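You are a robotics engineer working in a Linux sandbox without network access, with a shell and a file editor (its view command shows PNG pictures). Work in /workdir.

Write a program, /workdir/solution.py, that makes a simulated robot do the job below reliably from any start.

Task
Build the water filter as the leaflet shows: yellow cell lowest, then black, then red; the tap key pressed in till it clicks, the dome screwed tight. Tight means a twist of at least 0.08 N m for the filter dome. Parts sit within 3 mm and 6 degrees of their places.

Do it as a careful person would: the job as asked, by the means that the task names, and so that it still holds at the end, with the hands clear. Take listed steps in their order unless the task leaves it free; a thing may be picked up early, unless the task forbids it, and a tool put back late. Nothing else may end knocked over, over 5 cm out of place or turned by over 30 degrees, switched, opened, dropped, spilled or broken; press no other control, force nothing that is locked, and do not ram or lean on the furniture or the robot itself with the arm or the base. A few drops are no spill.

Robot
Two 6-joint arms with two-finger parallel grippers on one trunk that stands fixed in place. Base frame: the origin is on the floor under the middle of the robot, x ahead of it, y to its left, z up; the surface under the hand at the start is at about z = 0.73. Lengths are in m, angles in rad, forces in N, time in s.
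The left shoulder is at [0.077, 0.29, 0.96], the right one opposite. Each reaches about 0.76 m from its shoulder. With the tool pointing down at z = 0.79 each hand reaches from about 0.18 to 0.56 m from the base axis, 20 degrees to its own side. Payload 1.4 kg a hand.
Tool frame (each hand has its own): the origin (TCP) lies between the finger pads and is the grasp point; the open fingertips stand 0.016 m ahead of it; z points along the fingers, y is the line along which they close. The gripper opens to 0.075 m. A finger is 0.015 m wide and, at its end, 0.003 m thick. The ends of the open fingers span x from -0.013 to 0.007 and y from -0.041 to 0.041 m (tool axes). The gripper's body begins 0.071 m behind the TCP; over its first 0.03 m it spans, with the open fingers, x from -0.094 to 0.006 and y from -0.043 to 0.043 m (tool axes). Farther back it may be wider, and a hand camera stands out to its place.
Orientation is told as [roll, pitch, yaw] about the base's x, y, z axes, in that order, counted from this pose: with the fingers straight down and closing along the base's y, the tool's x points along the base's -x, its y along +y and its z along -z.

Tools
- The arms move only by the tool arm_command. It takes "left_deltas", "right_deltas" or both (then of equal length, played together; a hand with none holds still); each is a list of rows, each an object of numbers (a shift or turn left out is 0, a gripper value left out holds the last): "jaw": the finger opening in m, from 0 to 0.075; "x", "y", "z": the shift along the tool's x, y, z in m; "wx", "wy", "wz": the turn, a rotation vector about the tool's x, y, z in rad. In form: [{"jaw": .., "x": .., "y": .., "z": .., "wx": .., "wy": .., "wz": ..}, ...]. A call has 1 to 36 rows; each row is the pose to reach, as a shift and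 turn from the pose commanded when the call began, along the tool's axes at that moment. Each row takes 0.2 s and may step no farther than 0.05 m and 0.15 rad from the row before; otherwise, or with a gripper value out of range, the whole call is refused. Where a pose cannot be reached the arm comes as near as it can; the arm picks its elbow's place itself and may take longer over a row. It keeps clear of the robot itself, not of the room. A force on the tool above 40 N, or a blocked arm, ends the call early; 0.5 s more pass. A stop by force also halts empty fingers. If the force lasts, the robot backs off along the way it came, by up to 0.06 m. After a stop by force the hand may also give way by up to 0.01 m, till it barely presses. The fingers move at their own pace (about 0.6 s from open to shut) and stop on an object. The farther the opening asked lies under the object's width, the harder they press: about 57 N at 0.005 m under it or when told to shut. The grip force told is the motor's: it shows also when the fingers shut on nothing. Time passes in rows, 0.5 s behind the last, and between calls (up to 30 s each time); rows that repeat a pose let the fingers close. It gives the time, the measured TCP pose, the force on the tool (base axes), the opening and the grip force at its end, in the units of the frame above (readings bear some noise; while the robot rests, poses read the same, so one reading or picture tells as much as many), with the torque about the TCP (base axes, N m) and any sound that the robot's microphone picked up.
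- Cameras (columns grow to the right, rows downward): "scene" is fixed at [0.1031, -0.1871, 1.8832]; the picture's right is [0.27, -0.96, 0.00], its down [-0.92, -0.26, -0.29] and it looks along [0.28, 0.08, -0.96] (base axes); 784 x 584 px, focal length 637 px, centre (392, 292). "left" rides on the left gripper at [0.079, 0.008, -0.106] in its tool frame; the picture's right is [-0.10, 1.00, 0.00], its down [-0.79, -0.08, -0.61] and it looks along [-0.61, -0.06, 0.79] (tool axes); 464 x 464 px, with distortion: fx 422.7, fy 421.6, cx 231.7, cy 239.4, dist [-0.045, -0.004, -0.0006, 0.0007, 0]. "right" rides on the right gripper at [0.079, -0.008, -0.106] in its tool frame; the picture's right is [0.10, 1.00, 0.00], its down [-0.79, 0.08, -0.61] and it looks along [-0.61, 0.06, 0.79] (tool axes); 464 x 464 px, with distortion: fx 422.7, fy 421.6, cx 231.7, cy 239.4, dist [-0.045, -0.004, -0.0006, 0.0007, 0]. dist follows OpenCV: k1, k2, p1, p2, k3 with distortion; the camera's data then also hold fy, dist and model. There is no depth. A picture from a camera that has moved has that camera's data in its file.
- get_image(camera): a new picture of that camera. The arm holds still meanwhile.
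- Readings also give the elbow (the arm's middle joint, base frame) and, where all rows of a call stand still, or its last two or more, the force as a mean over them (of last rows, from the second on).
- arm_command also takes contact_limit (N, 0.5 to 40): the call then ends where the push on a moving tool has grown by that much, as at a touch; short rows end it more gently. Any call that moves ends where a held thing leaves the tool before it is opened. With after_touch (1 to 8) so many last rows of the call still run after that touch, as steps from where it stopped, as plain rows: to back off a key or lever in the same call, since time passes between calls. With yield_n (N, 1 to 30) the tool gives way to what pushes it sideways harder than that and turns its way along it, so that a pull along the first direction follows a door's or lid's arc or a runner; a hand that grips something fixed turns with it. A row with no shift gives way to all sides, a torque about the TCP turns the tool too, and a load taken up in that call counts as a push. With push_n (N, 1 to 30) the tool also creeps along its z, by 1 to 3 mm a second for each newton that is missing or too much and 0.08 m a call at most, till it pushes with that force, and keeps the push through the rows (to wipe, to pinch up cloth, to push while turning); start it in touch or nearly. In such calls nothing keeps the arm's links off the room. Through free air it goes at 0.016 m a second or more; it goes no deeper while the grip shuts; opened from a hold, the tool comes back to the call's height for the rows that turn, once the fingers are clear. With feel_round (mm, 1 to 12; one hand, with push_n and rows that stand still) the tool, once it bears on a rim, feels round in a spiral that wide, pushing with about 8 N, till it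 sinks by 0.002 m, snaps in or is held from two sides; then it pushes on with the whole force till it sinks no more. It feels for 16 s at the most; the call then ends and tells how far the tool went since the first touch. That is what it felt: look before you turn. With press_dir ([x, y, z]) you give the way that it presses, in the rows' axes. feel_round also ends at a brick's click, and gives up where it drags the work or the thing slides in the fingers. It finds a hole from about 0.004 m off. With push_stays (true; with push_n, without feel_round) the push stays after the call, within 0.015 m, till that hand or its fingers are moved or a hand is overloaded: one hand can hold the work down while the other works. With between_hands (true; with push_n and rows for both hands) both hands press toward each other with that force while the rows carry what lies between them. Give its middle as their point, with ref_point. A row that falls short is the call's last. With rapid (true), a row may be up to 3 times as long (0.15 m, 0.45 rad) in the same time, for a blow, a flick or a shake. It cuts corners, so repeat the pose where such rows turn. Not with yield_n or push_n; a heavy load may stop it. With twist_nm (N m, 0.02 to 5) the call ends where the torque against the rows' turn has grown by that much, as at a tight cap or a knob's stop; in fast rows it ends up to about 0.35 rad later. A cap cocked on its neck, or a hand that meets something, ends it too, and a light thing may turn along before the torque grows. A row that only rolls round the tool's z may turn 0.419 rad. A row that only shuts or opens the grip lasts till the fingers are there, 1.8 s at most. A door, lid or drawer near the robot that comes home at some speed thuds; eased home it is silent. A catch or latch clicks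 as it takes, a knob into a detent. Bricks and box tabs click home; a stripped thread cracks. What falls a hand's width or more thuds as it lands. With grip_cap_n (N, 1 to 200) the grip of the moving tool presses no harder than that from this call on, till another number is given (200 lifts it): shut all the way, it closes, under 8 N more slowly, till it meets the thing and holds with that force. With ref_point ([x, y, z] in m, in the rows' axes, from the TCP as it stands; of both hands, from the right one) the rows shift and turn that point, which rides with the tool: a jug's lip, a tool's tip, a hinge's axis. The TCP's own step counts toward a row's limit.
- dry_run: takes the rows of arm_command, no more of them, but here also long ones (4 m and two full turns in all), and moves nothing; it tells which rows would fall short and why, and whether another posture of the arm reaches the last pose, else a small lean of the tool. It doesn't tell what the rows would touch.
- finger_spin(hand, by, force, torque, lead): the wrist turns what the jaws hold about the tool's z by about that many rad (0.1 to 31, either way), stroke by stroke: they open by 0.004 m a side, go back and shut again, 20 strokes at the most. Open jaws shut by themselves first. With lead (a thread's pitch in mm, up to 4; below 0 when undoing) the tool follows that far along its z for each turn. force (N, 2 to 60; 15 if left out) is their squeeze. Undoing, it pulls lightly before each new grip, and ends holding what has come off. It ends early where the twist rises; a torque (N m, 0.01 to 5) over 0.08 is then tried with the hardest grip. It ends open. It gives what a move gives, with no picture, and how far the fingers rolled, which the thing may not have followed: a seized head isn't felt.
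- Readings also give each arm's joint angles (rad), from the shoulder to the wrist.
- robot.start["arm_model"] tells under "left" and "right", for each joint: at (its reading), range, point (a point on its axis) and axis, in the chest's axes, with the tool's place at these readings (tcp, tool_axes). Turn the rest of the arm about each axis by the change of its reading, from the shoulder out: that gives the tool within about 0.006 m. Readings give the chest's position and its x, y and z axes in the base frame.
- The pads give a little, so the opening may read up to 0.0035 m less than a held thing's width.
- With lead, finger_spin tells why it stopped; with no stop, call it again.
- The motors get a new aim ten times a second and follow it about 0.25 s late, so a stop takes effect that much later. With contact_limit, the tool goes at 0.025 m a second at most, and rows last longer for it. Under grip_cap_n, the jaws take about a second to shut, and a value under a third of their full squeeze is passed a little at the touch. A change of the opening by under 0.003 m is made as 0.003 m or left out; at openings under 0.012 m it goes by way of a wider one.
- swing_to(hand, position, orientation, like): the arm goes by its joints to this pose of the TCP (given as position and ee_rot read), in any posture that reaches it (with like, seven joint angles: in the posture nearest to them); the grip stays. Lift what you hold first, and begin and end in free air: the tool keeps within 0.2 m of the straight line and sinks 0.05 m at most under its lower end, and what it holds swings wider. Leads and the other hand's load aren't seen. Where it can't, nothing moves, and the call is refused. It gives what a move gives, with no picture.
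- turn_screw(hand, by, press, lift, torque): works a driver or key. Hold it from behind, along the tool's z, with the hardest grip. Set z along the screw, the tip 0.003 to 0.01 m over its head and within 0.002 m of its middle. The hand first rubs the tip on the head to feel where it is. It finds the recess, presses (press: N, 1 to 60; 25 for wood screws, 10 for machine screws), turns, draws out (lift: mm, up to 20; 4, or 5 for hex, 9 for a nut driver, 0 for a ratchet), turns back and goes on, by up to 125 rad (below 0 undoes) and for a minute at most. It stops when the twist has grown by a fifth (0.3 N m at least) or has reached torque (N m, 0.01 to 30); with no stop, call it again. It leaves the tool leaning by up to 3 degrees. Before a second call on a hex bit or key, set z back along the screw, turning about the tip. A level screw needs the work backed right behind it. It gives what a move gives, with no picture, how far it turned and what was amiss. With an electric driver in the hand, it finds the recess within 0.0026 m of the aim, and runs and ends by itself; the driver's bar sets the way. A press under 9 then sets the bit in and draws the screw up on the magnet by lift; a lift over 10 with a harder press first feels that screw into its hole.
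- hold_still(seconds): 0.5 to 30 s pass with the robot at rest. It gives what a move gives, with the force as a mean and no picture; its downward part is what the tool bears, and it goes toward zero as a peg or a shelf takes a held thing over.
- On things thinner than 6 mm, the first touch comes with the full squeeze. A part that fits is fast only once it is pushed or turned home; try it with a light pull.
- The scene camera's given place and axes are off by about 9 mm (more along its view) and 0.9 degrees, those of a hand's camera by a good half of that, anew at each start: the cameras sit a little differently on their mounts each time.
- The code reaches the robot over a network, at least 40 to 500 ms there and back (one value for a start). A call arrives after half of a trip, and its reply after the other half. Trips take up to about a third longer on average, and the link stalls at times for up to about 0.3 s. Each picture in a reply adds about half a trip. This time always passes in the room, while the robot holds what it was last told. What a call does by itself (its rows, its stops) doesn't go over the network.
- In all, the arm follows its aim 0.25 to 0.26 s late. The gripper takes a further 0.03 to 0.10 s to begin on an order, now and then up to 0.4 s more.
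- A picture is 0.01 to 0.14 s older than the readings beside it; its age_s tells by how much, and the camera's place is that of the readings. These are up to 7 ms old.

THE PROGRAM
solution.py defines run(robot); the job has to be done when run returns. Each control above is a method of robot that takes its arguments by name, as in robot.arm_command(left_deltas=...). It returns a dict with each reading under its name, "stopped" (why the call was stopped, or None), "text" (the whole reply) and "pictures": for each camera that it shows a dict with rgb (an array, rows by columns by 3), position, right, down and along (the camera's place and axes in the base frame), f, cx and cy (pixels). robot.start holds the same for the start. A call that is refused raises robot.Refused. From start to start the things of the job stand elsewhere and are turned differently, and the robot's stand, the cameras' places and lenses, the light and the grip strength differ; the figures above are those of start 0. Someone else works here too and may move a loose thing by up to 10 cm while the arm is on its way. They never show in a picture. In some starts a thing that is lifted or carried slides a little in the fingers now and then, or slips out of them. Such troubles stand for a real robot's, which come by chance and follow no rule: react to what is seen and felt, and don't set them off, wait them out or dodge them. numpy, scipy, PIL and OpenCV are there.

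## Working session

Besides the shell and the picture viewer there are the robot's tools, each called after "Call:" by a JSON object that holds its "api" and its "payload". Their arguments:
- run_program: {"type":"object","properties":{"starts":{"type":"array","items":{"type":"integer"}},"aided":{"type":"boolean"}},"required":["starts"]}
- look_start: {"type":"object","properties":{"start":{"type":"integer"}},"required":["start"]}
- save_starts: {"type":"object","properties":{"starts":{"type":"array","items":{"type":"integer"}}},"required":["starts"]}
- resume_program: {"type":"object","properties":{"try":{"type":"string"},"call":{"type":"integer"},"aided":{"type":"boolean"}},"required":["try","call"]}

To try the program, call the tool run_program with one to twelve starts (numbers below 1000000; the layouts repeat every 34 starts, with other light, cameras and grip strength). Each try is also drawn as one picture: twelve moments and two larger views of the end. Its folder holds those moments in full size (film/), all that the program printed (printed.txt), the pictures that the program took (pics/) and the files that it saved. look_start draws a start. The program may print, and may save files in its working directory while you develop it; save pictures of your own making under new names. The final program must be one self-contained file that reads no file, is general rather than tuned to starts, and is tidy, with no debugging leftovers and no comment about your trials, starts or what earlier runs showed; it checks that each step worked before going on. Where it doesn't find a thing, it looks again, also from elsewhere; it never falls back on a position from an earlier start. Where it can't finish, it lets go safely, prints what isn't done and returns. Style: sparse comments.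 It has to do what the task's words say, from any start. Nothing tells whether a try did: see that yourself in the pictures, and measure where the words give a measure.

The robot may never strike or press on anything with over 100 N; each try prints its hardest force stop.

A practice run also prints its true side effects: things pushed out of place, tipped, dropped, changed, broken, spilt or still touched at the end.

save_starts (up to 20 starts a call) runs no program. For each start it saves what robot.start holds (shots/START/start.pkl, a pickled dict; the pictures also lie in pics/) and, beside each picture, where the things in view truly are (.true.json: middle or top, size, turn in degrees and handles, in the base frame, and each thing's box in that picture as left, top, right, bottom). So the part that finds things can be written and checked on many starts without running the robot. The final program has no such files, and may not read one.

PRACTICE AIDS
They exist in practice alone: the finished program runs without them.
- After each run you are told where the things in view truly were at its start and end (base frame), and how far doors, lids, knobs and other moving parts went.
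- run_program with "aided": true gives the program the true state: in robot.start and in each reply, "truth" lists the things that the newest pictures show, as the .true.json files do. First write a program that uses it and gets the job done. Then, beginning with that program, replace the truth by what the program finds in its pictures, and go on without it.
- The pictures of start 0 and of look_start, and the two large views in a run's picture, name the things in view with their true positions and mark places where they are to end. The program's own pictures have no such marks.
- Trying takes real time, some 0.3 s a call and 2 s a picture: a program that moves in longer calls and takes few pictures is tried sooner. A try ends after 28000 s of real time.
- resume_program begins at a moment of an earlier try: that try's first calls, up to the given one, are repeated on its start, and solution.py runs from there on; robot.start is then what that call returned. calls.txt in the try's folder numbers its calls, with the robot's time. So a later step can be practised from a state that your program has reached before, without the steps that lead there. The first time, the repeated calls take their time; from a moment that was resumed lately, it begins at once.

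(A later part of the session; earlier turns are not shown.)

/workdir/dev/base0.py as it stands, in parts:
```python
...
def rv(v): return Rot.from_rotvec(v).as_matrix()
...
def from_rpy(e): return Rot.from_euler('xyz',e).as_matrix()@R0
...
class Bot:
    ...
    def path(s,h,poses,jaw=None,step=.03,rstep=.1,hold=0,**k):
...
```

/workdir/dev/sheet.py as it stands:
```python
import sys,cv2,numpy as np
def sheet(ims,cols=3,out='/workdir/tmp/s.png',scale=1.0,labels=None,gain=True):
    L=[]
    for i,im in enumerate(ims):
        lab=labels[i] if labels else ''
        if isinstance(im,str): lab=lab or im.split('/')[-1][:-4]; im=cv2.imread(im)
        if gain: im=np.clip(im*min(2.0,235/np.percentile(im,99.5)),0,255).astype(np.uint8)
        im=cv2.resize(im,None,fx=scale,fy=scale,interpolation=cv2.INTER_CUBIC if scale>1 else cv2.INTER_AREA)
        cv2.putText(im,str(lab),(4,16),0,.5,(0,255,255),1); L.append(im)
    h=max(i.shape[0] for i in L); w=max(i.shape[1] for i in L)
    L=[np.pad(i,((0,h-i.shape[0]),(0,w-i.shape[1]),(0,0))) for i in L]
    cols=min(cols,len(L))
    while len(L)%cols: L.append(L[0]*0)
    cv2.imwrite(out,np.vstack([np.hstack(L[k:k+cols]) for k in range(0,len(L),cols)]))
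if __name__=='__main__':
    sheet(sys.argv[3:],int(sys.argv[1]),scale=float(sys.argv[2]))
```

View /workdir/tmp/s.png

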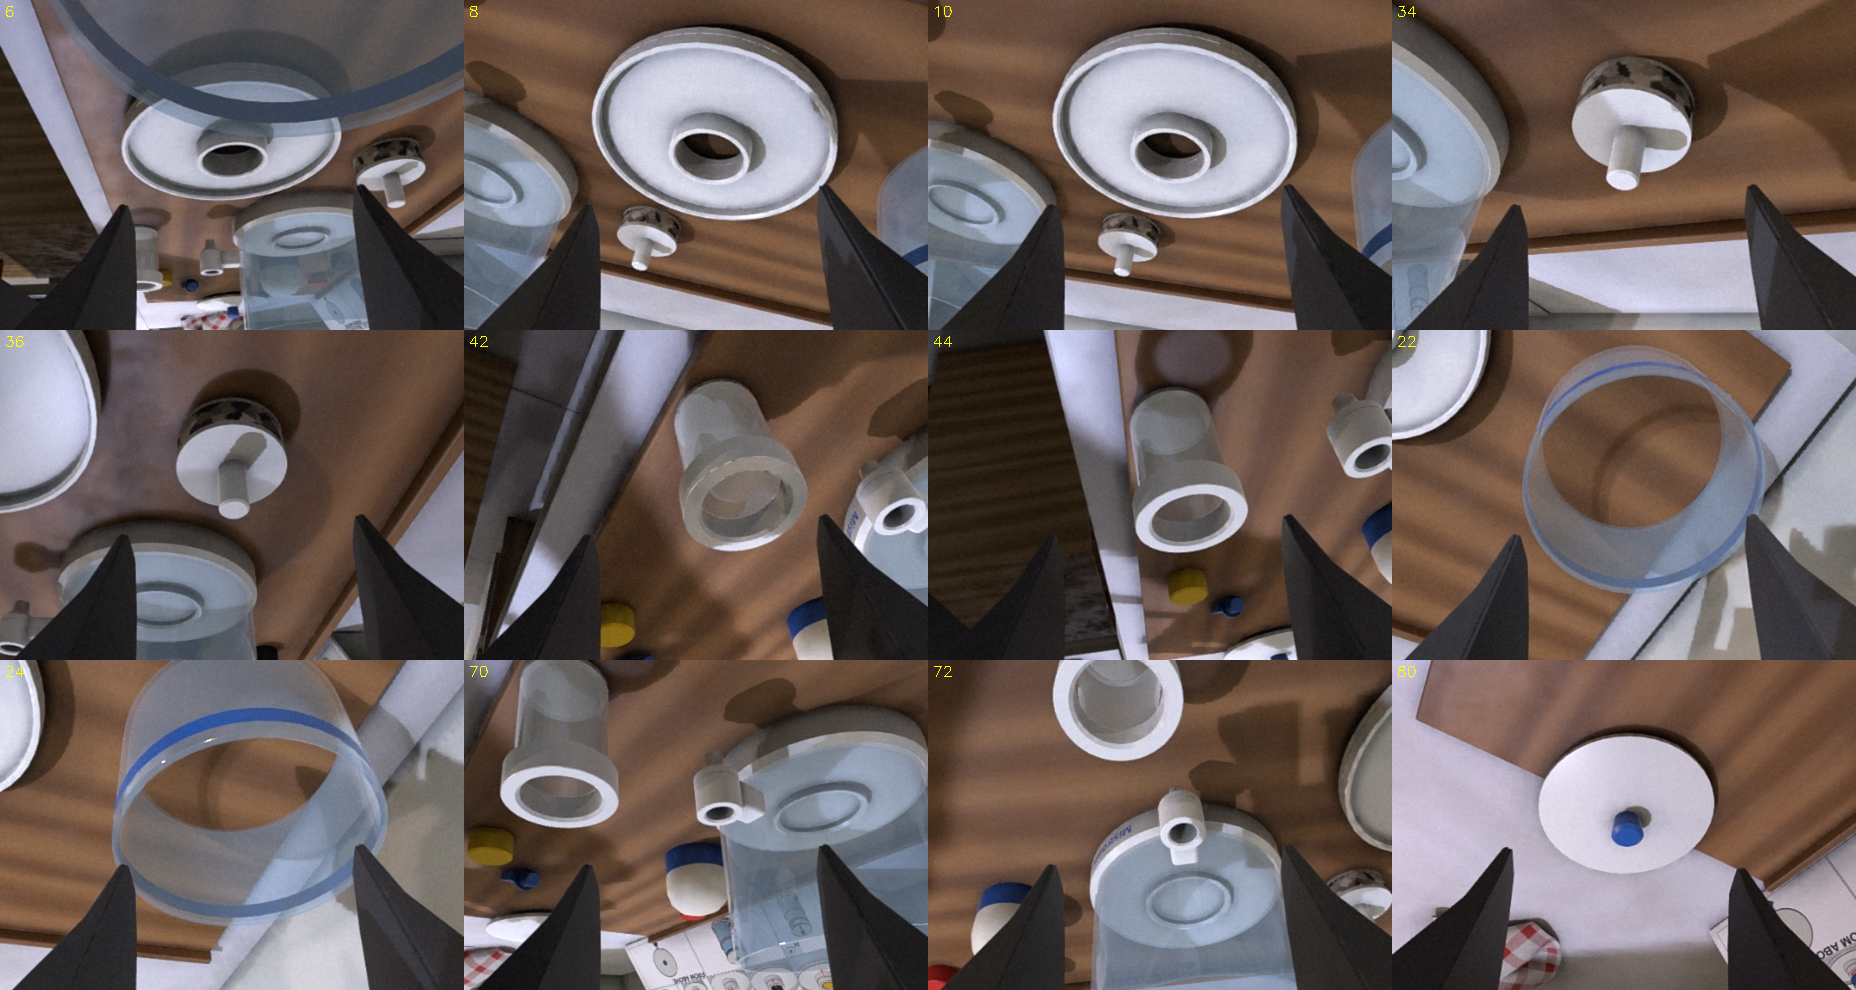

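```bash
cd /workdir; cat > dev/off.py <<'E'
import sys; sys.path.insert(0,'/workdir/dev')
from base0 import *
from sheet import sheet
from scipy.optimize import least_squares
np.set_printoptions(precision=4,suppress=True,linewidth=170)
SHORT={'filter tank':'tank','tap key':'key','mineral stone case':'case','filter deck':'deck','cartridge sleeve':'sleeve','sand cell':'yellow','charcoal cell':'black','resin cell':'red','filter dome':'dome','tank ring':'ring','tank lid':'lid','teak board':'board'}
def project(pic,C,Rc,X):
    Y=(X-C)@Rc; x=Y[...,0]/Y[...,2]; y=Y[...,1]/Y[...,2]
    if 'dist' in pic:
        k1,k2,p1,p2,k3=pic['dist']; r2=np.minimum(x*x+y*y,2); g=1+k1*r2+k2*r2*r2
        x,y=x*g+2*p1*x*y+p2*(r2+2*x*x),y*g+p1*(r2+2*y*y)+2*p2*x*y
    return np.stack([pic['f']*x+pic['cx'],pic.get('fy',pic['f'])*y+pic['cy']],-1)
def camof(pic):
    U,_,V=np.linalg.svd(np.stack([pic['right'],pic['down'],pic['along']],1)); return np.array(pic['position']),U@V
def views(run):
    s,L=pickle.load(open(f'/workdir/runs/{run}/log.pkl','rb')); last=dict(s); V=[]; prevq={}
    for i,l in enumerate(L):
        if 't' in l:
            for h in ('left','right'):
                if np.abs(np.array(l[h+'_joint angles'])-last[h+'_joint angles']).max()>.01: prevq[h]=np.array(last[h+'_joint angles'])[[0,1,3,4,5,6]]
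        last.update(l)
        for c,p in l['pictures'].items():
            v=dict(i=i,cam=c,pic=p,tag=l['tag'],truth={SHORT[t['name']]:t for t in l.get('truth',[]) if t['name'] in SHORT})
            if c!='scene':
                v['q']=np.array(last[c+'_joint angles'])[[0,1,3,4,5,6]]; v['qprev']=prevq.get(c)
                v['p']=np.array(last[c+'_position']); v['R']=from_rpy(last[c+'_ee_rot']); v['w']=last[c+'_grip_width']
            V.append(v)
    return s,V
E
cat > tmp/box.py <<'E'
import sys; sys.path.insert(0,'dev')
from off import *
SH={'yellow':[(.0165,0.001),(.0165,.019)],'lid':[(.066,0),(.073,.008),(.073,.012),(.012,.039)],'deck':[(.075,0),(.075,.016),(.024,.027)],'ring':[(.07,0),(.07,.085)],
'sleeve':[(.02,0),(.0245,.054),(.0245,.065)],'case':[(.027,0),(.027,.02),(.007,.047)],'dome':[(.029,0),(.029,.035),(.024,.049),(.012,.058)]}
SH['red']=SH['black']=SH['yellow']
th=np.linspace(0,6.283,48); U=np.stack([np.cos(th),np.sin(th),0*th],1)
for run in ('005_start0','005_start7'):
  s,V=views(run)
  for v in V:
    if v['cam']=='scene': continue
    C,Rc=camof(v['pic']); O=[]
    for n,t in v['truth'].items():
        if n in SH and 'box' in t and t['tilt']==0:
            X=np.vstack([np.r_[t['centre'][:2],.742+z]+r*U for r,z in SH[n]]); b=np.array(t['box'])
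            if ((X-C)@Rc[:,2]).min()>.05 and b.min()>2 and b.max()<462: O.append((X,b))
    if len(O)<3: continue
    def f(x):
        R=v['R']@rv(x[3:]); c=v['p']+v['R']@x[:3]+R@v['R'].T@(C-v['p']); r=[]
        for X,b in O:
            u=project(v['pic'],c,R@v['R'].T@Rc,X); r+=list(np.r_[u.min(0),u.max(0)]-b)
        return np.r_[r,x[:3]/.02]
    o=least_squares(f,np.zeros(6),loss='soft_l1')
    print(v['i'],v['cam'],len(O),(o.x[:3]*1e3).round(1),np.degrees(o.x[3:]).round(1),o.fun.std().round(2),v['q'].round(2))
E
python3 tmp/box.py
```

```text
(no output)
```

```bash
cd /workdir; python3 -c "
import sys; sys.path.insert(0,'dev')
from off import *
s,V=views('005_start0')
print(V[4]['truth'].keys(),V[4]['truth']['deck']); print(V[4]['pic'].keys())
"; ls runs/005_start0/pics | head
```

```text
dict_keys(['case', 'deck', 'sleeve', 'yellow', 'black', 'red', 'ring', 'lid', 'key', 'dome', 'tank', 'board']) {'name': 'filter deck', 'centre': [0.385, 0.175, 0.755], 'size': [0.15, 0.15, 0.027], 'yaw': -90.0, 'tilt': 0, 'foot_top_z': [0.742, 0.769]}
dict_keys(['position', 'right', 'down', 'along', 'f', 'cx', 'cy', 'fy', 'dist', 'model', 'age_s', 'rgb'])
000_left.json
000_left.png
000_right.json
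000_right.png
000_scene.json
000_scene.png
003_scene.json
003_scene.png
004_left.json
004_left.png
```

```bash
cd /workdir; cat > tmp/box.py <<'E'
import sys,json; sys.path.insert(0,'dev')
from off import *
SH={'yellow':[(.0165,0.001),(.0165,.019)],'lid':[(.066,0),(.073,.008),(.073,.012),(.012,.039)],'deck':[(.075,0),(.075,.016),(.024,.027)],'ring':[(.07,0),(.07,.085)],
'sleeve':[(.02,0),(.0245,.054),(.0245,.065)],'case':[(.027,0),(.027,.02),(.007,.047)],'dome':[(.029,0),(.029,.035),(.024,.049),(.012,.058)]}
SH['red']=SH['black']=SH['yellow']
th=np.linspace(0,6.283,48); U=np.stack([np.cos(th),np.sin(th),0*th],1)
for k in range(34):
  s=pickle.load(open(f'shots/{k}/start.pkl','rb'))
  for cam in ('left','right'):
    v=dict(pic=s['pictures'][cam],p=np.array(s[cam+'_position']),R=from_rpy(s[cam+'_ee_rot']))
    C,Rc=camof(v['pic']); O=[]
    for t in json.load(open(f'shots/{k}/pics/000_{cam}.true.json'))['things']:
        n=SHORT.get(t['name'])
        if n in SH and 'box' in t and t['tilt']==0:
            X=np.vstack([np.r_[t['centre'][:2],.742+z]+r*U for r,z in SH[n]]); b=np.array(t['box'])
            if ((X-C)@Rc[:,2]).min()>.05 and b.min()>2 and b.max()<462: O.append((X,b))
    if len(O)<3: continue
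    def f(x):
        R=v['R']@rv(x[3:]); c=v['p']+v['R']@x[:3]+R@v['R'].T@(C-v['p']); r=[]
        for X,b in O:
            u=project(v['pic'],c,R@v['R'].T@Rc,X); r+=list(np.r_[u.min(0),u.max(0)]-b)
        return np.r_[r,x[:3]/.02]
    o=least_squares(f,np.zeros(6),loss='soft_l1')
    print(k,cam,len(O),(o.x[:3]*1e3).round(1),np.degrees(o.x[3:]).round(1),o.fun.std().round(2),(v['R'].T@(C-v['p'])).round(4),v['pic']['f'],v['pic']['cx'])
E
python3 tmp/box.py
```

```text
0 left 3 [  9.5 -12.   12.8] [ 1.7 -4.  -2.5] 1.34 [ 0.0803  0.0087 -0.1073] 422.7 231.7
1 left 3 [-0.3 -3.4 -5.3] [-0.1  2.   0.5] 0.2 [ 0.0798  0.0065 -0.108 ] 422.7 231.7
3 right 3 [-2.3 -4.3  9.4] [ 0.4 -0.9  3.1] 0.25 [ 0.0789 -0.0081 -0.1071] 422.7 231.7
4 left 4 [13.   2.7  2.5] [ 3.8 -3.1  0. ] 0.64 [ 0.0797  0.0071 -0.1075] 422.7 231.7
5 left 3 [ 2.2  1.3 10.6] [ 2.  -4.3  0.7] 0.87 [ 0.0796  0.0087 -0.1072] 422.7 231.7
5 right 3 [ 11.4 -11.7  -8.4] [ 1.3 -1.6  0. ] 2.92 [ 0.0788 -0.0076 -0.1067] 422.7 231.7
6 left 3 [ 8.5 -4.8  9.5] [ 1.2 -1.8 -2.3] 0.39 [ 0.0806  0.0081 -0.1075] 422.7 231.7
7 left 3 [ 9.7  2.7 10.5] [ 2.3 -3.7  3.1] 0.55 [ 0.0808  0.0083 -0.1079] 422.7 231.7
7 right 3 [ 9.6 -3.3 -4.4] [ 1.8  0.9 -0.2] 0.44 [ 0.0784 -0.0071 -0.1056] 422.7 231.7
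13 left 3 [9.9 4.3 3.4] [-2.7  0.6 -0.2] 0.57 [ 0.0782  0.0078 -0.108 ] 422.7 231.7
13 right 3 [-0.1 -1.2  2.6] [-1.5 -3.1  2. ] 0.28 [ 0.0795 -0.0082 -0.107 ] 422.7 231.7
15 right 3 [-2.7  3.8  8.2] [-0.4  2.7 -1.6] 4.49 [ 0.0794 -0.0077 -0.1074] 422.7 231.7
16 right 3 [-2.1 -2.8 11.7] [ 4.  -0.8  1.9] 0.96 [ 0.08   -0.0082 -0.1076] 422.7 231.7
19 left 3 [ 9.2 -3.8  1.7] [-4.6 -0.8  1.6] 12.92 [ 0.0794  0.0091 -0.1077] 422.7 231.7
19 right 3 [-1.5  0.6  8.9] [-1.2  0.3 -0.9] 0.41 [ 0.0789 -0.0078 -0.1069] 422.7 231.7
20 right 3 [ 1.6 -4.5 -3.3] [-2.3  1.4 -2.7] 6.92 [ 0.0798 -0.0081 -0.1069] 422.7 231.7
21 left 4 [  7.2 -11.2  14.5] [ 1.2 -2.7 -1.1] 1.93 [ 0.0801  0.009  -0.1077] 422.7 231.7
22 right 3 [ 5.3 -1.2 -0.2] [ 1.9 -2.2 -0.9] 0.27 [ 0.08   -0.0081 -0.1073] 422.7 231.7
24 left 3 [  5.2 -10.6   4.8] [ 3.8 -7.1 -0.1] 0.53 [ 0.0791  0.0078 -0.1071] 422.7 231.7
24 right 3 [ 2.8 -1.7  3.4] [-0.1 -1.4 -0.8] 7.26 [ 0.0793 -0.0081 -0.1071] 422.7 231.7
28 right 4 [3.2 6.4 4.2] [ 0.7 -1.3  2. ] 0.48 [ 0.0801 -0.0075 -0.1072] 422.7 231.7
30 right 3 [ 8.5  0.1 -1.6] [ 3.5 -0.2 -0.9] 0.46 [ 0.08   -0.0074 -0.1074] 422.7 231.7
31 right 4 [ -2. -11.  10.] [ 2.6  0.6 -0.1] 0.96 [ 0.0791 -0.0078 -0.107 ] 422.7 231.7
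32 right 3 [ 1.2 -1.1 -4.1] [ 0.4  0.9 -1.8] 0.34 [ 0.08   -0.0078 -0.1075] 422.7 231.7
33 left 3 [17.9 -7.8 13.2] [ 0.3 -5.2 -0.7] 0.76 [ 0.0786  0.0072 -0.1075] 422.7 231.7
```

```bash
cd /workdir; cat > tmp/t.py <<'E'
import sys; sys.path.insert(0,'dev')
from off import *
s,V=views('005_start0')
for v in V[1:70:9]:
    if v['cam']!='scene':
        C,Rc=camof(v['pic']); print(v['cam'],v['R'].T@(C-v['p']),(v['R'].T@Rc).ravel())
ims=[]
for k in (1,2,4,7,10,13,16,19,22,25,28,31):
    s=pickle.load(open(f'shots/{k}/start.pkl','rb'))
    im=s['pictures']['left' if k%2 else 'right']['rgb']
    a=np.log(cv2.GaussianBlur(im.astype(np.float32),(0,0),1)+4)
    w=a[...,0]-a[...,2]
    ims+=[im[:,:,::-1].copy(),cv2.applyColorMap(np.clip(w*110+110,0,255).astype(np.uint8),cv2.COLORMAP_TURBO)]
sheet(ims,6,scale=.6,gain=False)
E
python3 tmp/t.py
```

```text
left [ 0.0804  0.0085 -0.1077] [-0.0969 -0.7865 -0.6099  0.9953 -0.0759 -0.0603  0.0011 -0.6129  0.7902]
left [ 0.0803  0.0085 -0.108 ] [-0.0976 -0.7868 -0.6095  0.9952 -0.0766 -0.0605  0.0009 -0.6125  0.7905]
left [ 0.0798  0.0068 -0.1079] [-0.0969 -0.7868 -0.6095  0.9953 -0.0771 -0.0587 -0.0008 -0.6123  0.7906]
left [ 0.0794  0.009  -0.1081] [-0.0974 -0.7864 -0.6101  0.9952 -0.0756 -0.0614  0.0022 -0.6131  0.79  ]
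left [ 0.0795  0.009  -0.1078] [-0.0966 -0.7872 -0.6091  0.9953 -0.0762 -0.0594  0.0003 -0.612   0.7909]
right [ 0.0789 -0.0077 -0.107 ] [ 0.0984 -0.7867 -0.6095  0.9951  0.0787  0.059   0.0015 -0.6123  0.7906]
right [ 0.0788 -0.0075 -0.1073] [ 0.0977 -0.7871 -0.6091  0.9952  0.0779  0.059   0.0011 -0.6119  0.7909]
right [ 0.0786 -0.0073 -0.107 ] [ 0.0976 -0.7874 -0.6086  0.9952  0.0786  0.0579  0.0022 -0.6114  0.7914]
```

View /workdir/tmp/s.png

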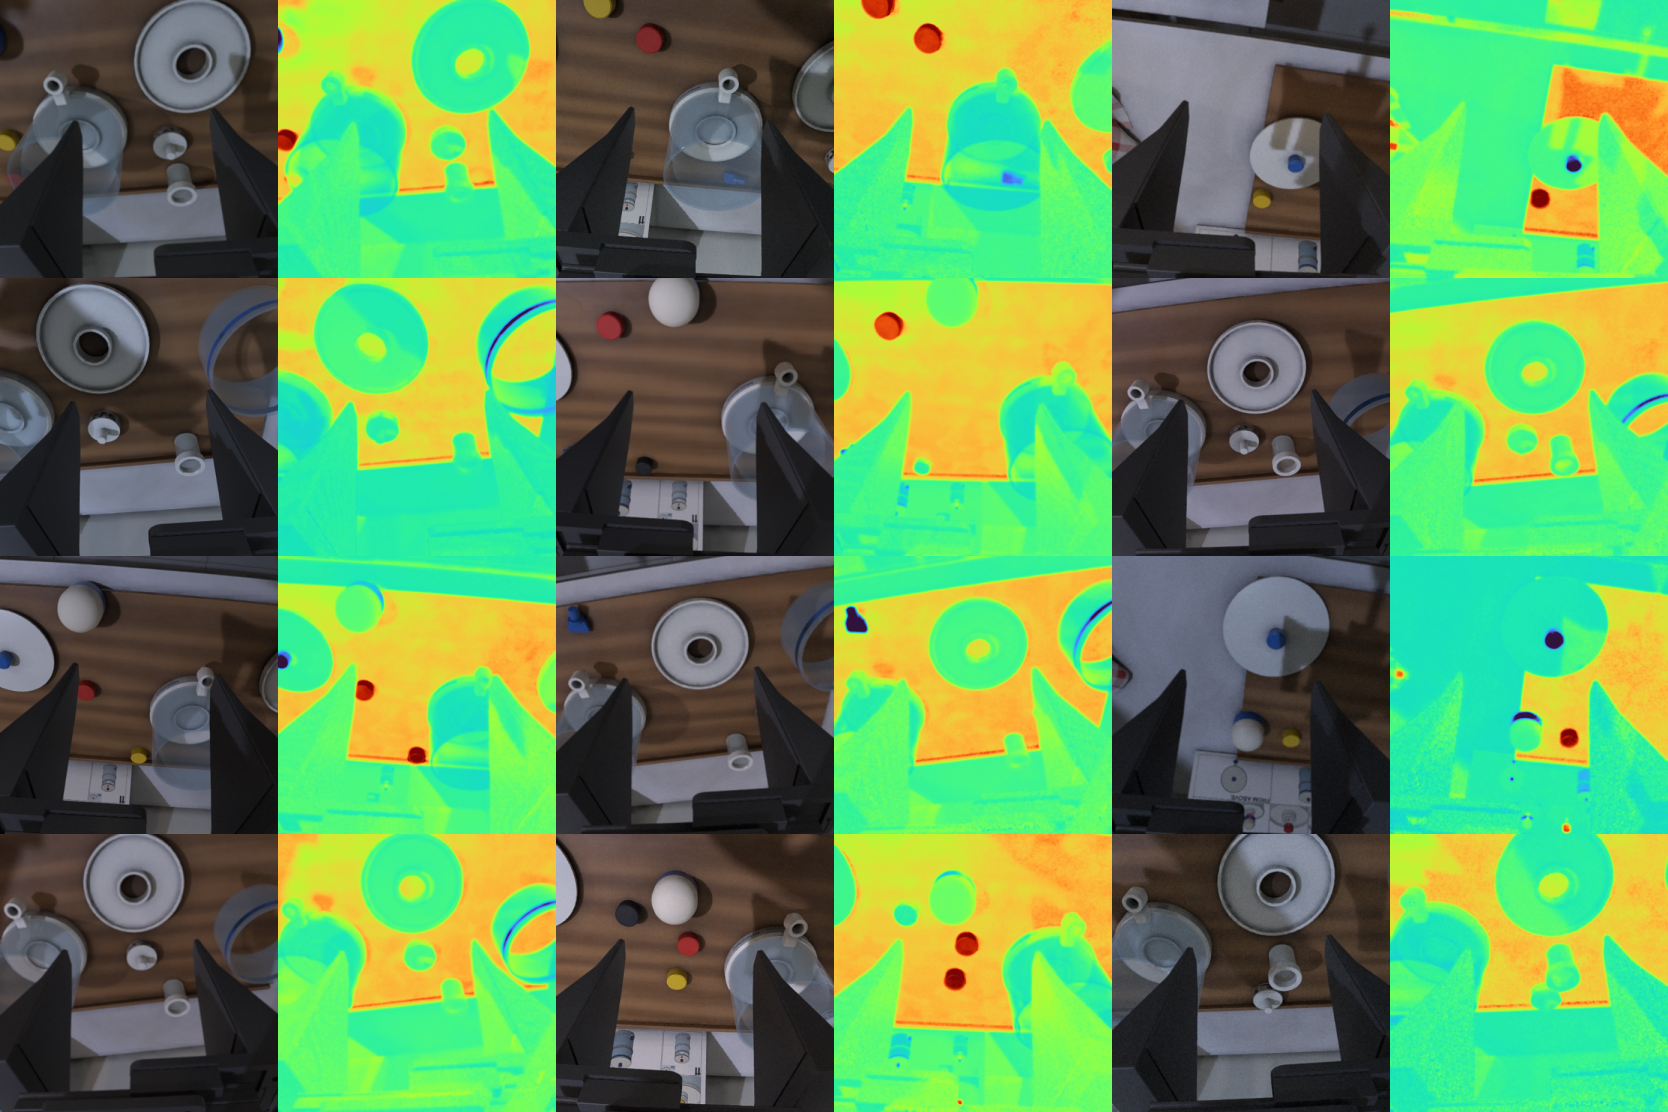

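```bash
cd /workdir; cat > dev/geo.py <<'E'
from off import *
from scipy.ndimage import map_coordinates
from scipy.optimize import minimize
# mm: solids (rin,rout,z0,z1), rims (r,z), walls (r,z0,z1)
G={'yellow':dict(s=[(0,16.5,0,20)],r=[(16.3,19.7),(16.3,.3)],w=[(16.5,1,19)]),
 'lid':dict(s=[(0,73,8,12),(0,11,12,39)],r=[(73,12)],w=[]),
 'deck':dict(s=[(21,75,0,12),(72,75,0,18),(21,24.5,0,27)],r=[(75,0),(24.5,27),(21,27),(75,18)],w=[]),
 'ring':dict(s=[],r=[(70,0),(70,85)],w=[(70,0,85)]),
 'sleeve':dict(s=[(17.5,24.5,54,65)],r=[(24.5,65),(17.5,65),(20,0)],w=[]),
 'case':dict(s=[(0,27,0,20),(0,7,20,47)],r=[(27,20),(7,47)],w=[]),
 'dome':dict(s=[(0,29,0,40),(0,24,40,50),(0,14,50,57)],r=[(29,0)],w=[(29,0,35)]),
 'tank':dict(s=[(0,74,0,16)],r=[(74,0),(70,125)],w=[(70,20,125)]),
 'tap':dict(s=[(7,12,30,52)],r=[],w=[]),
 'key':dict(s=[(0,22,0,22)],r=[],w=[])}
G['red']=G['black']=G['yellow']
def places(v):
    P={n:np.r_[t['centre'][:2],.742] for n,t in v['truth'].items() if n in G and (t['tilt']==0 or n=='key')}
    if 'tank' in P: P['tank']=P['tank']+[.019,0,0]; P['tap']=P['tank']-[.1,0,0]
    return P
def hidden(X,C,P,glass=False):
    D=C-X; out=np.zeros(len(X),bool); a=D[:,0]**2+D[:,1]**2+1e-12
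    for n,c in P.items():
        S=G[n]['s']+([(67,70,0,125 if n=='tank' else 85)] if glass and n in('tank','ring') else [])+([(0,20,0,60)] if glass and n=='sleeve' else [])
        Y=X-c; tm=-(Y[:,0]*D[:,0]+Y[:,1]*D[:,1])/a
        for ri,ro,z0,z1 in np.array(S).reshape(-1,4)*1e-3:
            e=.0006; t0=(z0+e-Y[:,2])/D[:,2]; t1=(z1-e-Y[:,2])/D[:,2]
            lo=np.clip(np.minimum(t0,t1),0,1); hi=np.clip(np.maximum(t0,t1),0,1)
            rr=lambda t:np.hypot(Y[:,0]+t*D[:,0],Y[:,1]+t*D[:,1])
            out|=(hi>lo)&(rr(np.clip(tm,lo,hi))<ro-e)&(np.maximum(rr(lo),rr(hi))>ri+e)
    return out
def prep(v,mask):
    im=cv2.GaussianBlur(v['pic']['rgb'].astype(np.float32),(0,0),.8)
    nm=cv2.GaussianBlur(im.mean(2),(0,0),2)+12
    M=np.array([[.33,.33,.33],[.9,0,-.9],[-.45,.9,-.45]],np.float32); f=im@M.T
    v['gx']=cv2.Sobel(f,-1,1,0)/8/nm[...,None]; v['gy']=cv2.Sobel(f,-1,0,1)/8/nm[...,None]; v['mask']=mask
    w=np.log(im[...,0]+4)-np.log(im[...,2]+4); v['wood']=np.clip((w-.3)*5,-1,1)*(~mask)
def samp(a,u): 
    u=u.astype(np.float32); s=u.shape[:-1]; u=u.reshape(-1,1,2) if u.ndim==2 else u
    return cv2.remap(a,u[...,0],u[...,1],cv2.INTER_LINEAR).reshape(s+a.shape[2:])
def campose(v,x):
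    C,Rc=camof(v['pic']); return C+Rc@x[:3],Rc@cv2.Rodrigues(np.array(x[3:6]))[0]
def circle(r,z,n):
    th=np.arange(n)*2*np.pi/n; U=np.stack([np.cos(th),np.sin(th),0*th],1)
    return U*r+[0,0,z],np.stack([-U[:,1],U[:,0],0*th],1)
def model(v,C,P,names=None):
    X=[];T=[];ID=[]
    for n,c in P.items():
        if names and n not in names: continue
        d=np.linalg.norm(c-C)
        for k,(r,z) in enumerate(G[n]['r']):
            x,t=circle(r*1e-3,z*1e-3,int(np.clip(r*.5/d,12,120))); X.append(x+c);T.append(t);ID+=[(n,'r',k)]*len(x)
        h=(C-c)[:2]; L=np.linalg.norm(h)
        for k,(r,z0,z1) in enumerate(G[n]['w']):
            if L<r*1.05e-3: continue
            for s in(-1,1):
                a=math.atan2(h[1],h[0])+s*math.acos(r*1e-3/L); zz=np.linspace(z0,z1,int(np.clip((z1-z0)*.06/d,3,15)))*1e-3
                X.append(c+np.stack([0*zz+r*1e-3*math.cos(a),0*zz+r*1e-3*math.sin(a),zz],1));T.append(np.tile([0,0,1.],(len(zz),1)));ID+=[(n,'w',k)]*len(zz)
    return np.vstack(X),np.vstack(T),np.array(ID,object)
def seen(v,C,Rc,X,P,occl=True):
    u=project(v['pic'],C,Rc,X); H,W=v['mask'].shape
    ok=((X-C)@Rc[:,2]>.04)&(u[:,0]>4)&(u[:,0]<W-5)&(u[:,1]>4)&(u[:,1]<H-5)
    ok[ok]=~v['mask'][u[ok,1].astype(int),u[ok,0].astype(int)]
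    if occl: ok[ok]=~hidden(X[ok],C,P)
    return ok
def normals(v,C,Rc,X,T):
    u=project(v['pic'],C,Rc,X); t=project(v['pic'],C,Rc,X+1e-4*T)-u; t/=np.linalg.norm(t,axis=1)[:,None]+1e-12
    return u,np.stack([-t[:,1],t[:,0]],1)
def prof(v,u,n,k):
    q=u[:,None]+k[None,:,None]*n[:,None]; gx,gy=samp(v['gx'],q),samp(v['gy'],q)
    a=np.linalg.norm(gx*n[:,None,0,None]+gy*n[:,None,1,None],axis=2); b=np.linalg.norm(gx*n[:,None,1,None]-gy*n[:,None,0,None],axis=2)
    return np.maximum(a-b,0)
def match(v,u,n,reach):
    k=np.arange(-reach-1,reach+1.1,.5); M=prof(v,u,n,k)
    pk=(M[:,1:-1]>=M[:,:-2])&(M[:,1:-1]>M[:,2:]); S=np.sqrt(M[:,1:-1])*pk*np.exp(-.7*(k[1:-1]/reach)**2)
    j=S.argmax(1)+1; i=np.arange(len(u)); a,b,c=M[i,j-1],M[i,j],M[i,j+1]
    off=k[j]+.5*np.clip(.5*(a-c)/(a-2*b+c-1e-9),-.5,.5)
    return u+off[:,None]*n,np.clip((b-.012)/.04,0,1)*(S.max(1)>0)
def refine(v,x,sched=(8,5,3,2),x0=None,sig=(.01,.03)):
    P=places(v); x0=x.copy() if x0 is None else x0
    for reach in sched:
        C,Rc=campose(v,x); X,T,ID=model(v,C,P); ok=seen(v,C,Rc,X,P); X,T,ID=X[ok],T[ok],ID[ok]
        if len(X)<10: v['obs']=None; return x
        u,n=normals(v,C,Rc,X,T); m,w=match(v,u,n,reach)
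        f=lambda y:np.r_[w*((project(v['pic'],*campose(v,y),X)-m)*n).sum(1),(y-x0)/np.repeat(sig,3)]
        o=least_squares(f,x,loss='cauchy',f_scale=max(.5,reach/4),max_nfev=6,x_scale=.01); x=o.x
    r=((project(v['pic'],*campose(v,x),X)-m)*n).sum(1)
    v['obs']=(X,T,ID,m,n,w,r); v['qual']=(w*(abs(r)<1)).sum()/len(w); v['J']=o.jac
    return x
def coarse(v,x):
    P=places(v); b=np.array(v['truth']['board']['centre']) if 'board' in v['truth'] else P['tank']-[.02,0,0]
    gx,gy=np.meshgrid(np.arange(-.21,.2,.008),np.arange(-.46,.46,.008)); X=np.stack([gx.ravel()+b[0],gy.ravel()+b[1],0*gx.ravel()+.742],1)
    on=(abs(gx.ravel())<.18)&(abs(gy.ravel())<.43); x0=x.copy()
    for s in (14,7,3):
        C,Rc=campose(v,x); lab=np.where(on&~hidden(X,C,P,True),1.,-1.); u=project(v['pic'],C,Rc,X); z=(X-C)@Rc[:,2]
        ok=(z>.05)&(abs(u-232).max(1)<280); B=cv2.GaussianBlur(v['wood'],(0,0),s); Wt=cv2.GaussianBlur((~v['mask']).astype(np.float32),(0,0),s); B=B/(Wt+.05)
        Xo,lo=X[ok],lab[ok]
        def f(y):
            u=project(v['pic'],*campose(v,y),Xo); return np.r_[wt*(samp(B,u)-lo),(y-x0)/np.repeat((.004,.03),3)]
        wt=samp(Wt,u[ok])**3*(abs(u[ok]-232).max(1)<215)*.25/z[ok]
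        x=least_squares(lambda y:f(y-1),x+1,diff_step=1e-3,max_nfev=12,x_scale=.01).x-1
    return x
def overlay(v,x):
    C,Rc=campose(v,x); P=places(v); X,T,ID=model(v,C,P); ok=seen(v,C,Rc,X,P); im=v['pic']['rgb'][:,:,::-1].copy()
    im=np.clip(im*1.3,0,255).astype(np.uint8)
    for u in project(v['pic'],C,Rc,X[ok]): cv2.circle(im,tuple((u*8).astype(int)),6,(0,255,0),-1,cv2.LINE_AA,3)
    return im
def load(run):
    s,V=views(run); V=[v for v in V if v['cam']!='scene']
    for h in('left','right'):
        W=[v for v in V if v['cam']==h]; m=np.percentile([v['pic']['rgb'].max(2) for v in W],75,axis=0); wd=np.percentile([np.log((v['pic']['rgb'][...,0]+4.)/(v['pic']['rgb'][...,2]+4.)) for v in W],85,axis=0)
        mask=cv2.dilate(cv2.morphologyEx(((m<75)&(wd<.4)).astype(np.uint8),cv2.MORPH_OPEN,np.ones((3,3))),np.ones((13,13)))>0
        for v in W: v['mask0']=mask
    return s,V
E
cat > tmp/c1.py <<'E'
import sys; sys.path.insert(0,'dev')
from geo import *
run=sys.argv[1]; s,V=load(run); out={}
for h in('left','right'):
    W=[v for v in V if v['cam']==h]
    for v in W: prep(v,v['mask0'])
    x=np.median([coarse(v,np.zeros(6)) for v in W[::3]],0)
    for v in W:
        v['x']=refine(v,coarse(v,x)); out[v['i']]=v['x']
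        if len(sys.argv)>2: print(h,v['i'],(v['x'][:3]*1e3).round(1),np.degrees(v['x'][3:]).round(1),round(v.get('qual',0),2))
pickle.dump(out,open(f'tmp/x_{run}.pkl','wb'))
sheet([overlay(v,v['x']) for v in V[1::6]],4,gain=False)
E
time python3 tmp/c1.py 005_start0 v | awk 'NR%2==0'
```

```text
Traceback (most recent call last):
  File "/workdir/tmp/c1.py", line 7, in <module>
    x=np.median([coarse(v,np.zeros(6)) for v in W[::3]],0)
                 ~~~~~~^^^^^^^^^^^^^^^
  File "/workdir/dev/geo.py", line 90, in coarse
    P=places(v); b=np.array(v['truth']['board']['centre']) if 'board' in v['truth'] else P['tank']-[.02,0,0]
                                                                                         ~^^^^^^^^
KeyError: 'tank'

real	0m2.257s
user	0m1.883s
sys	0m0.391s
```

View /workdir/tmp/s.png

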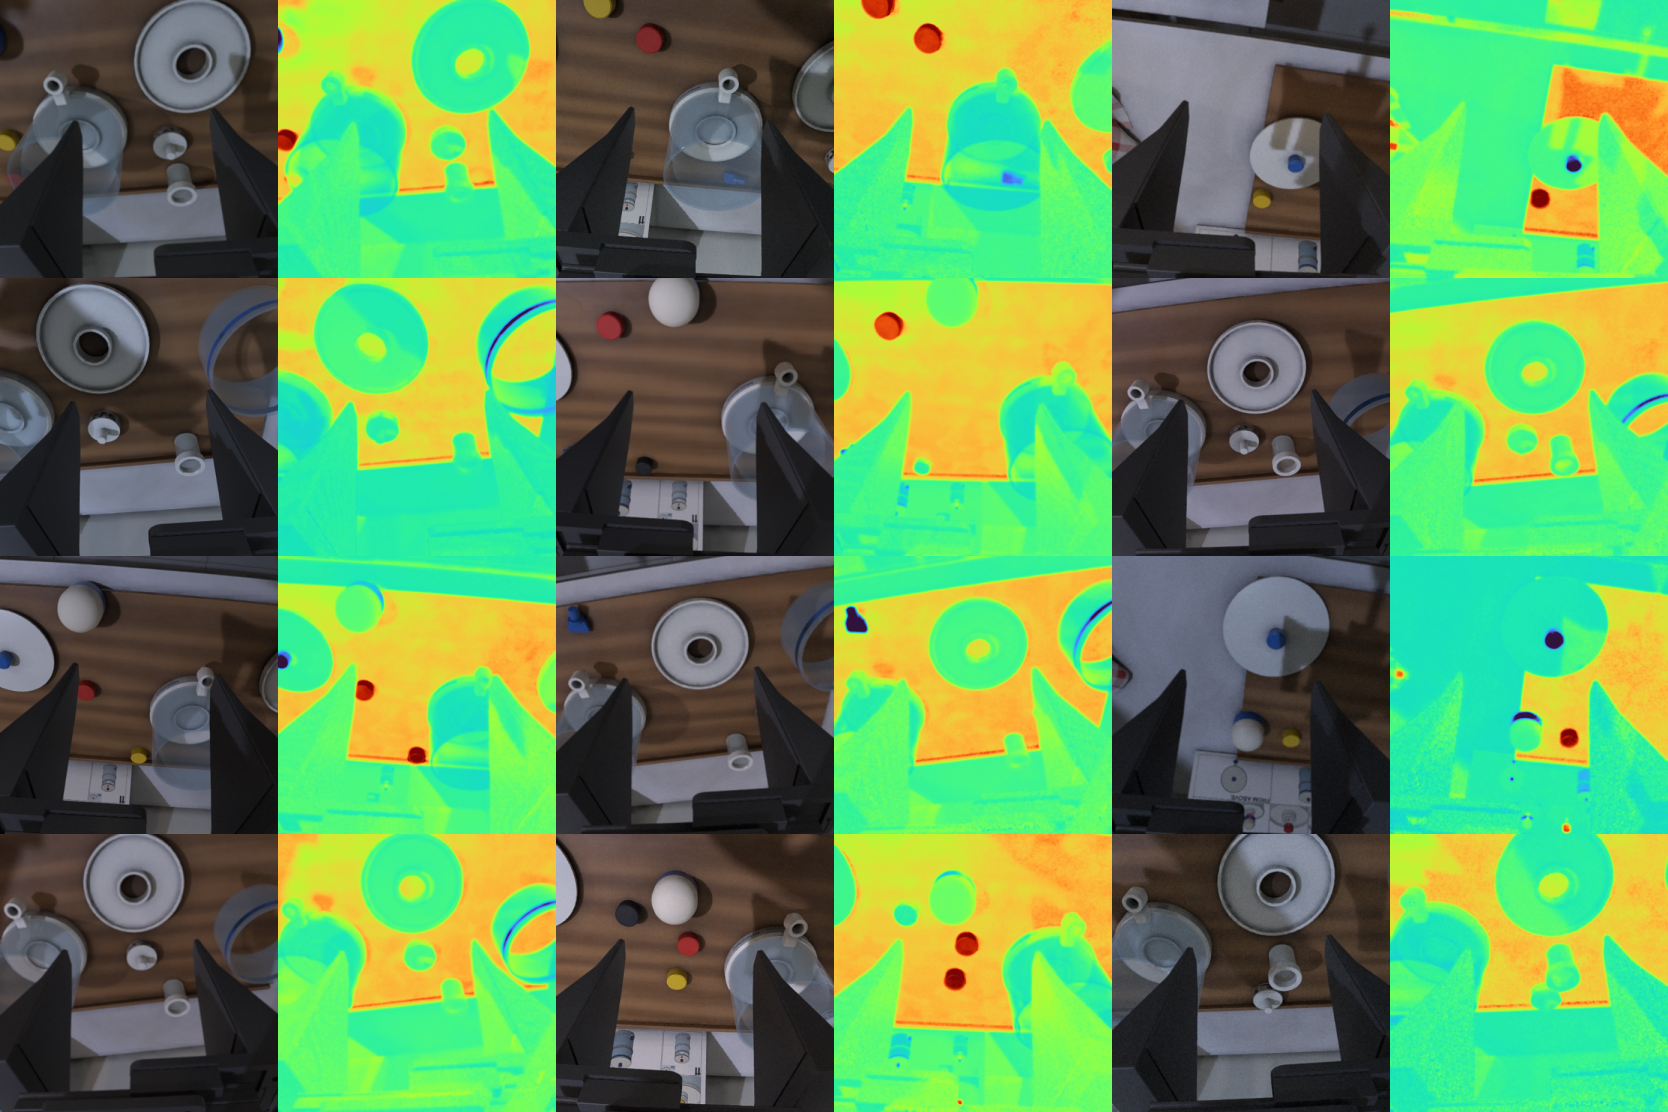

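```bash
cd /workdir; python3 - <<'E'
s=open('dev/off.py').read()
s=s.replace("V=[]; prevq={}","V=[]; prevq={}; TT={}\n    for l in [s]+L:\n        for t in l.get('truth',[]):\n            if t['name'] in SHORT: TT.setdefault(SHORT[t['name']],t)")
s=s.replace("        last.update(l)\n","        last.update(l); TT.update({SHORT[t['name']]:t for t in l.get('truth',[]) if t['name'] in SHORT})\n")
s=s.replace("truth={SHORT[t['name']]:t for t in l.get('truth',[]) if t['name'] in SHORT})","truth=dict(TT))")
open('dev/off.py','w').write(s)
E
time python3 tmp/c1.py 005_start0 v | awk 'NR%2==0'
```

```text
left 6 [-11.2   0.   -3.5] [-0.7  2.7  1.3] 0.38
left 10 [-6.4 -8.   2. ] [-2.5 -0.3 -3. ] 0.52
left 14 [-3.7 -5.7  5.6] [-2.1 -0.6 -1.9] 0.69
left 18 [-2.  -1.6  8.5] [-0.5 -1.6 -3.3] 0.81
left 22 [-2.7 -2.6  0.5] [-2.3 -0.7 -2.5] 0.63
left 26 [-11.3  -7.8   5.5] [-2.7  3.1 -0.6] 0.6
left 30 [ -4.8 -13.   -2.7] [-1.6 -0.5 -4. ] 0.7
left 34 [-3.5 -5.5  3.1] [-2.5  0.3 -1.9] 0.86
left 38 [-9.6 -4.2  4. ] [-1.8  2.3  0.5] 0.58
left 42 [-14.   -4.3   6.3] [-2.1  1.2 -2.1] 0.63
left 46 [-13.2  -7.4   6.8] [-1.8  0.3 -2.4] 0.71
left 50 [-12.3  -6.6  -0.8] [-2.7  0.4 -1.8] 0.69
left 54 [-12.7  -2.    5.4] [-2.4  2.2 -0.9] 0.67
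left 58 [-9.8 -5.2  1.3] [-0.9  0.3 -3.5] 0.67
left 62 [-12.2  -3.5   5.5] [-2.4  2.1 -1.2] 0.62
left 66 [-12.2  -3.4   4. ] [-2.4  1.4 -1.6] 0.71
left 70 [-11.3  -2.5   2.8] [-2.3  1.1 -1.6] 0.56
left 74 [-10.4  -5.   -0.1] [ 0.4  0.5 -4. ] 0.53
right 4 [-0.7  8.9  5.3] [ 2.   2.1 -0.8] 1.0
right 82 [ 0.6 -1.8  7. ] [-0.   1.1  2.1] 0.73
right 86 [-3.   5.2  4.1] [ 2.3  0.5 -2. ] 0.89
right 90 [-2.6 -4.2  3.7] [-0.8  1.5  1.4] 0.91
right 94 [1.8 3.9 4.9] [3.6 0.2 0.8] 0.86
right 98 [3.6 6.  0.9] [ 3.9 -1.  -0.4] 0.41
right 102 [-3.   1.   3.3] [ 1.4  0.  -1.8] 0.88
right 106 [ -5.9   2.5 -17. ] [ 3.5  0.4 -1.5] 0.53
right 110 [-5.8 -5.8 10.2] [3.7 2.3 1.9] 0.21
right 114 [-4.7 -1.3 -0.6] [1.4 0.8 1.6] 0.76
right 118 [-4.1 -7.4 -0.9] [1.2 1.3 1.9] 0.69
right 122 [3.5 4.9 2.3] [ 2.1 -1.8 -1.2] 0.81
right 126 [-6.3 -3.5  1.3] [ 2.7  0.9 -0.6] 0.57
right 130 [ 1.1 -8.   0.2] [-0.6  0.6  1.7] 0.44
right 134 [ 1.5 -8.4 -0.9] [-0.4  0.6  1.5] 0.41
right 138 [-4.4 -6.4 -0.6] [1.7 0.8 0.5] 0.54
right 142 [-0.4 -8.5 -2.5] [0.9 0.9 0.7] 0.54
right 146 [-7.9 -3.1 -1. ] [ 2.8  0.9 -0.1] 0.52
real	0m11.477s
user	0m18.832s
sys	0m0.541s
```

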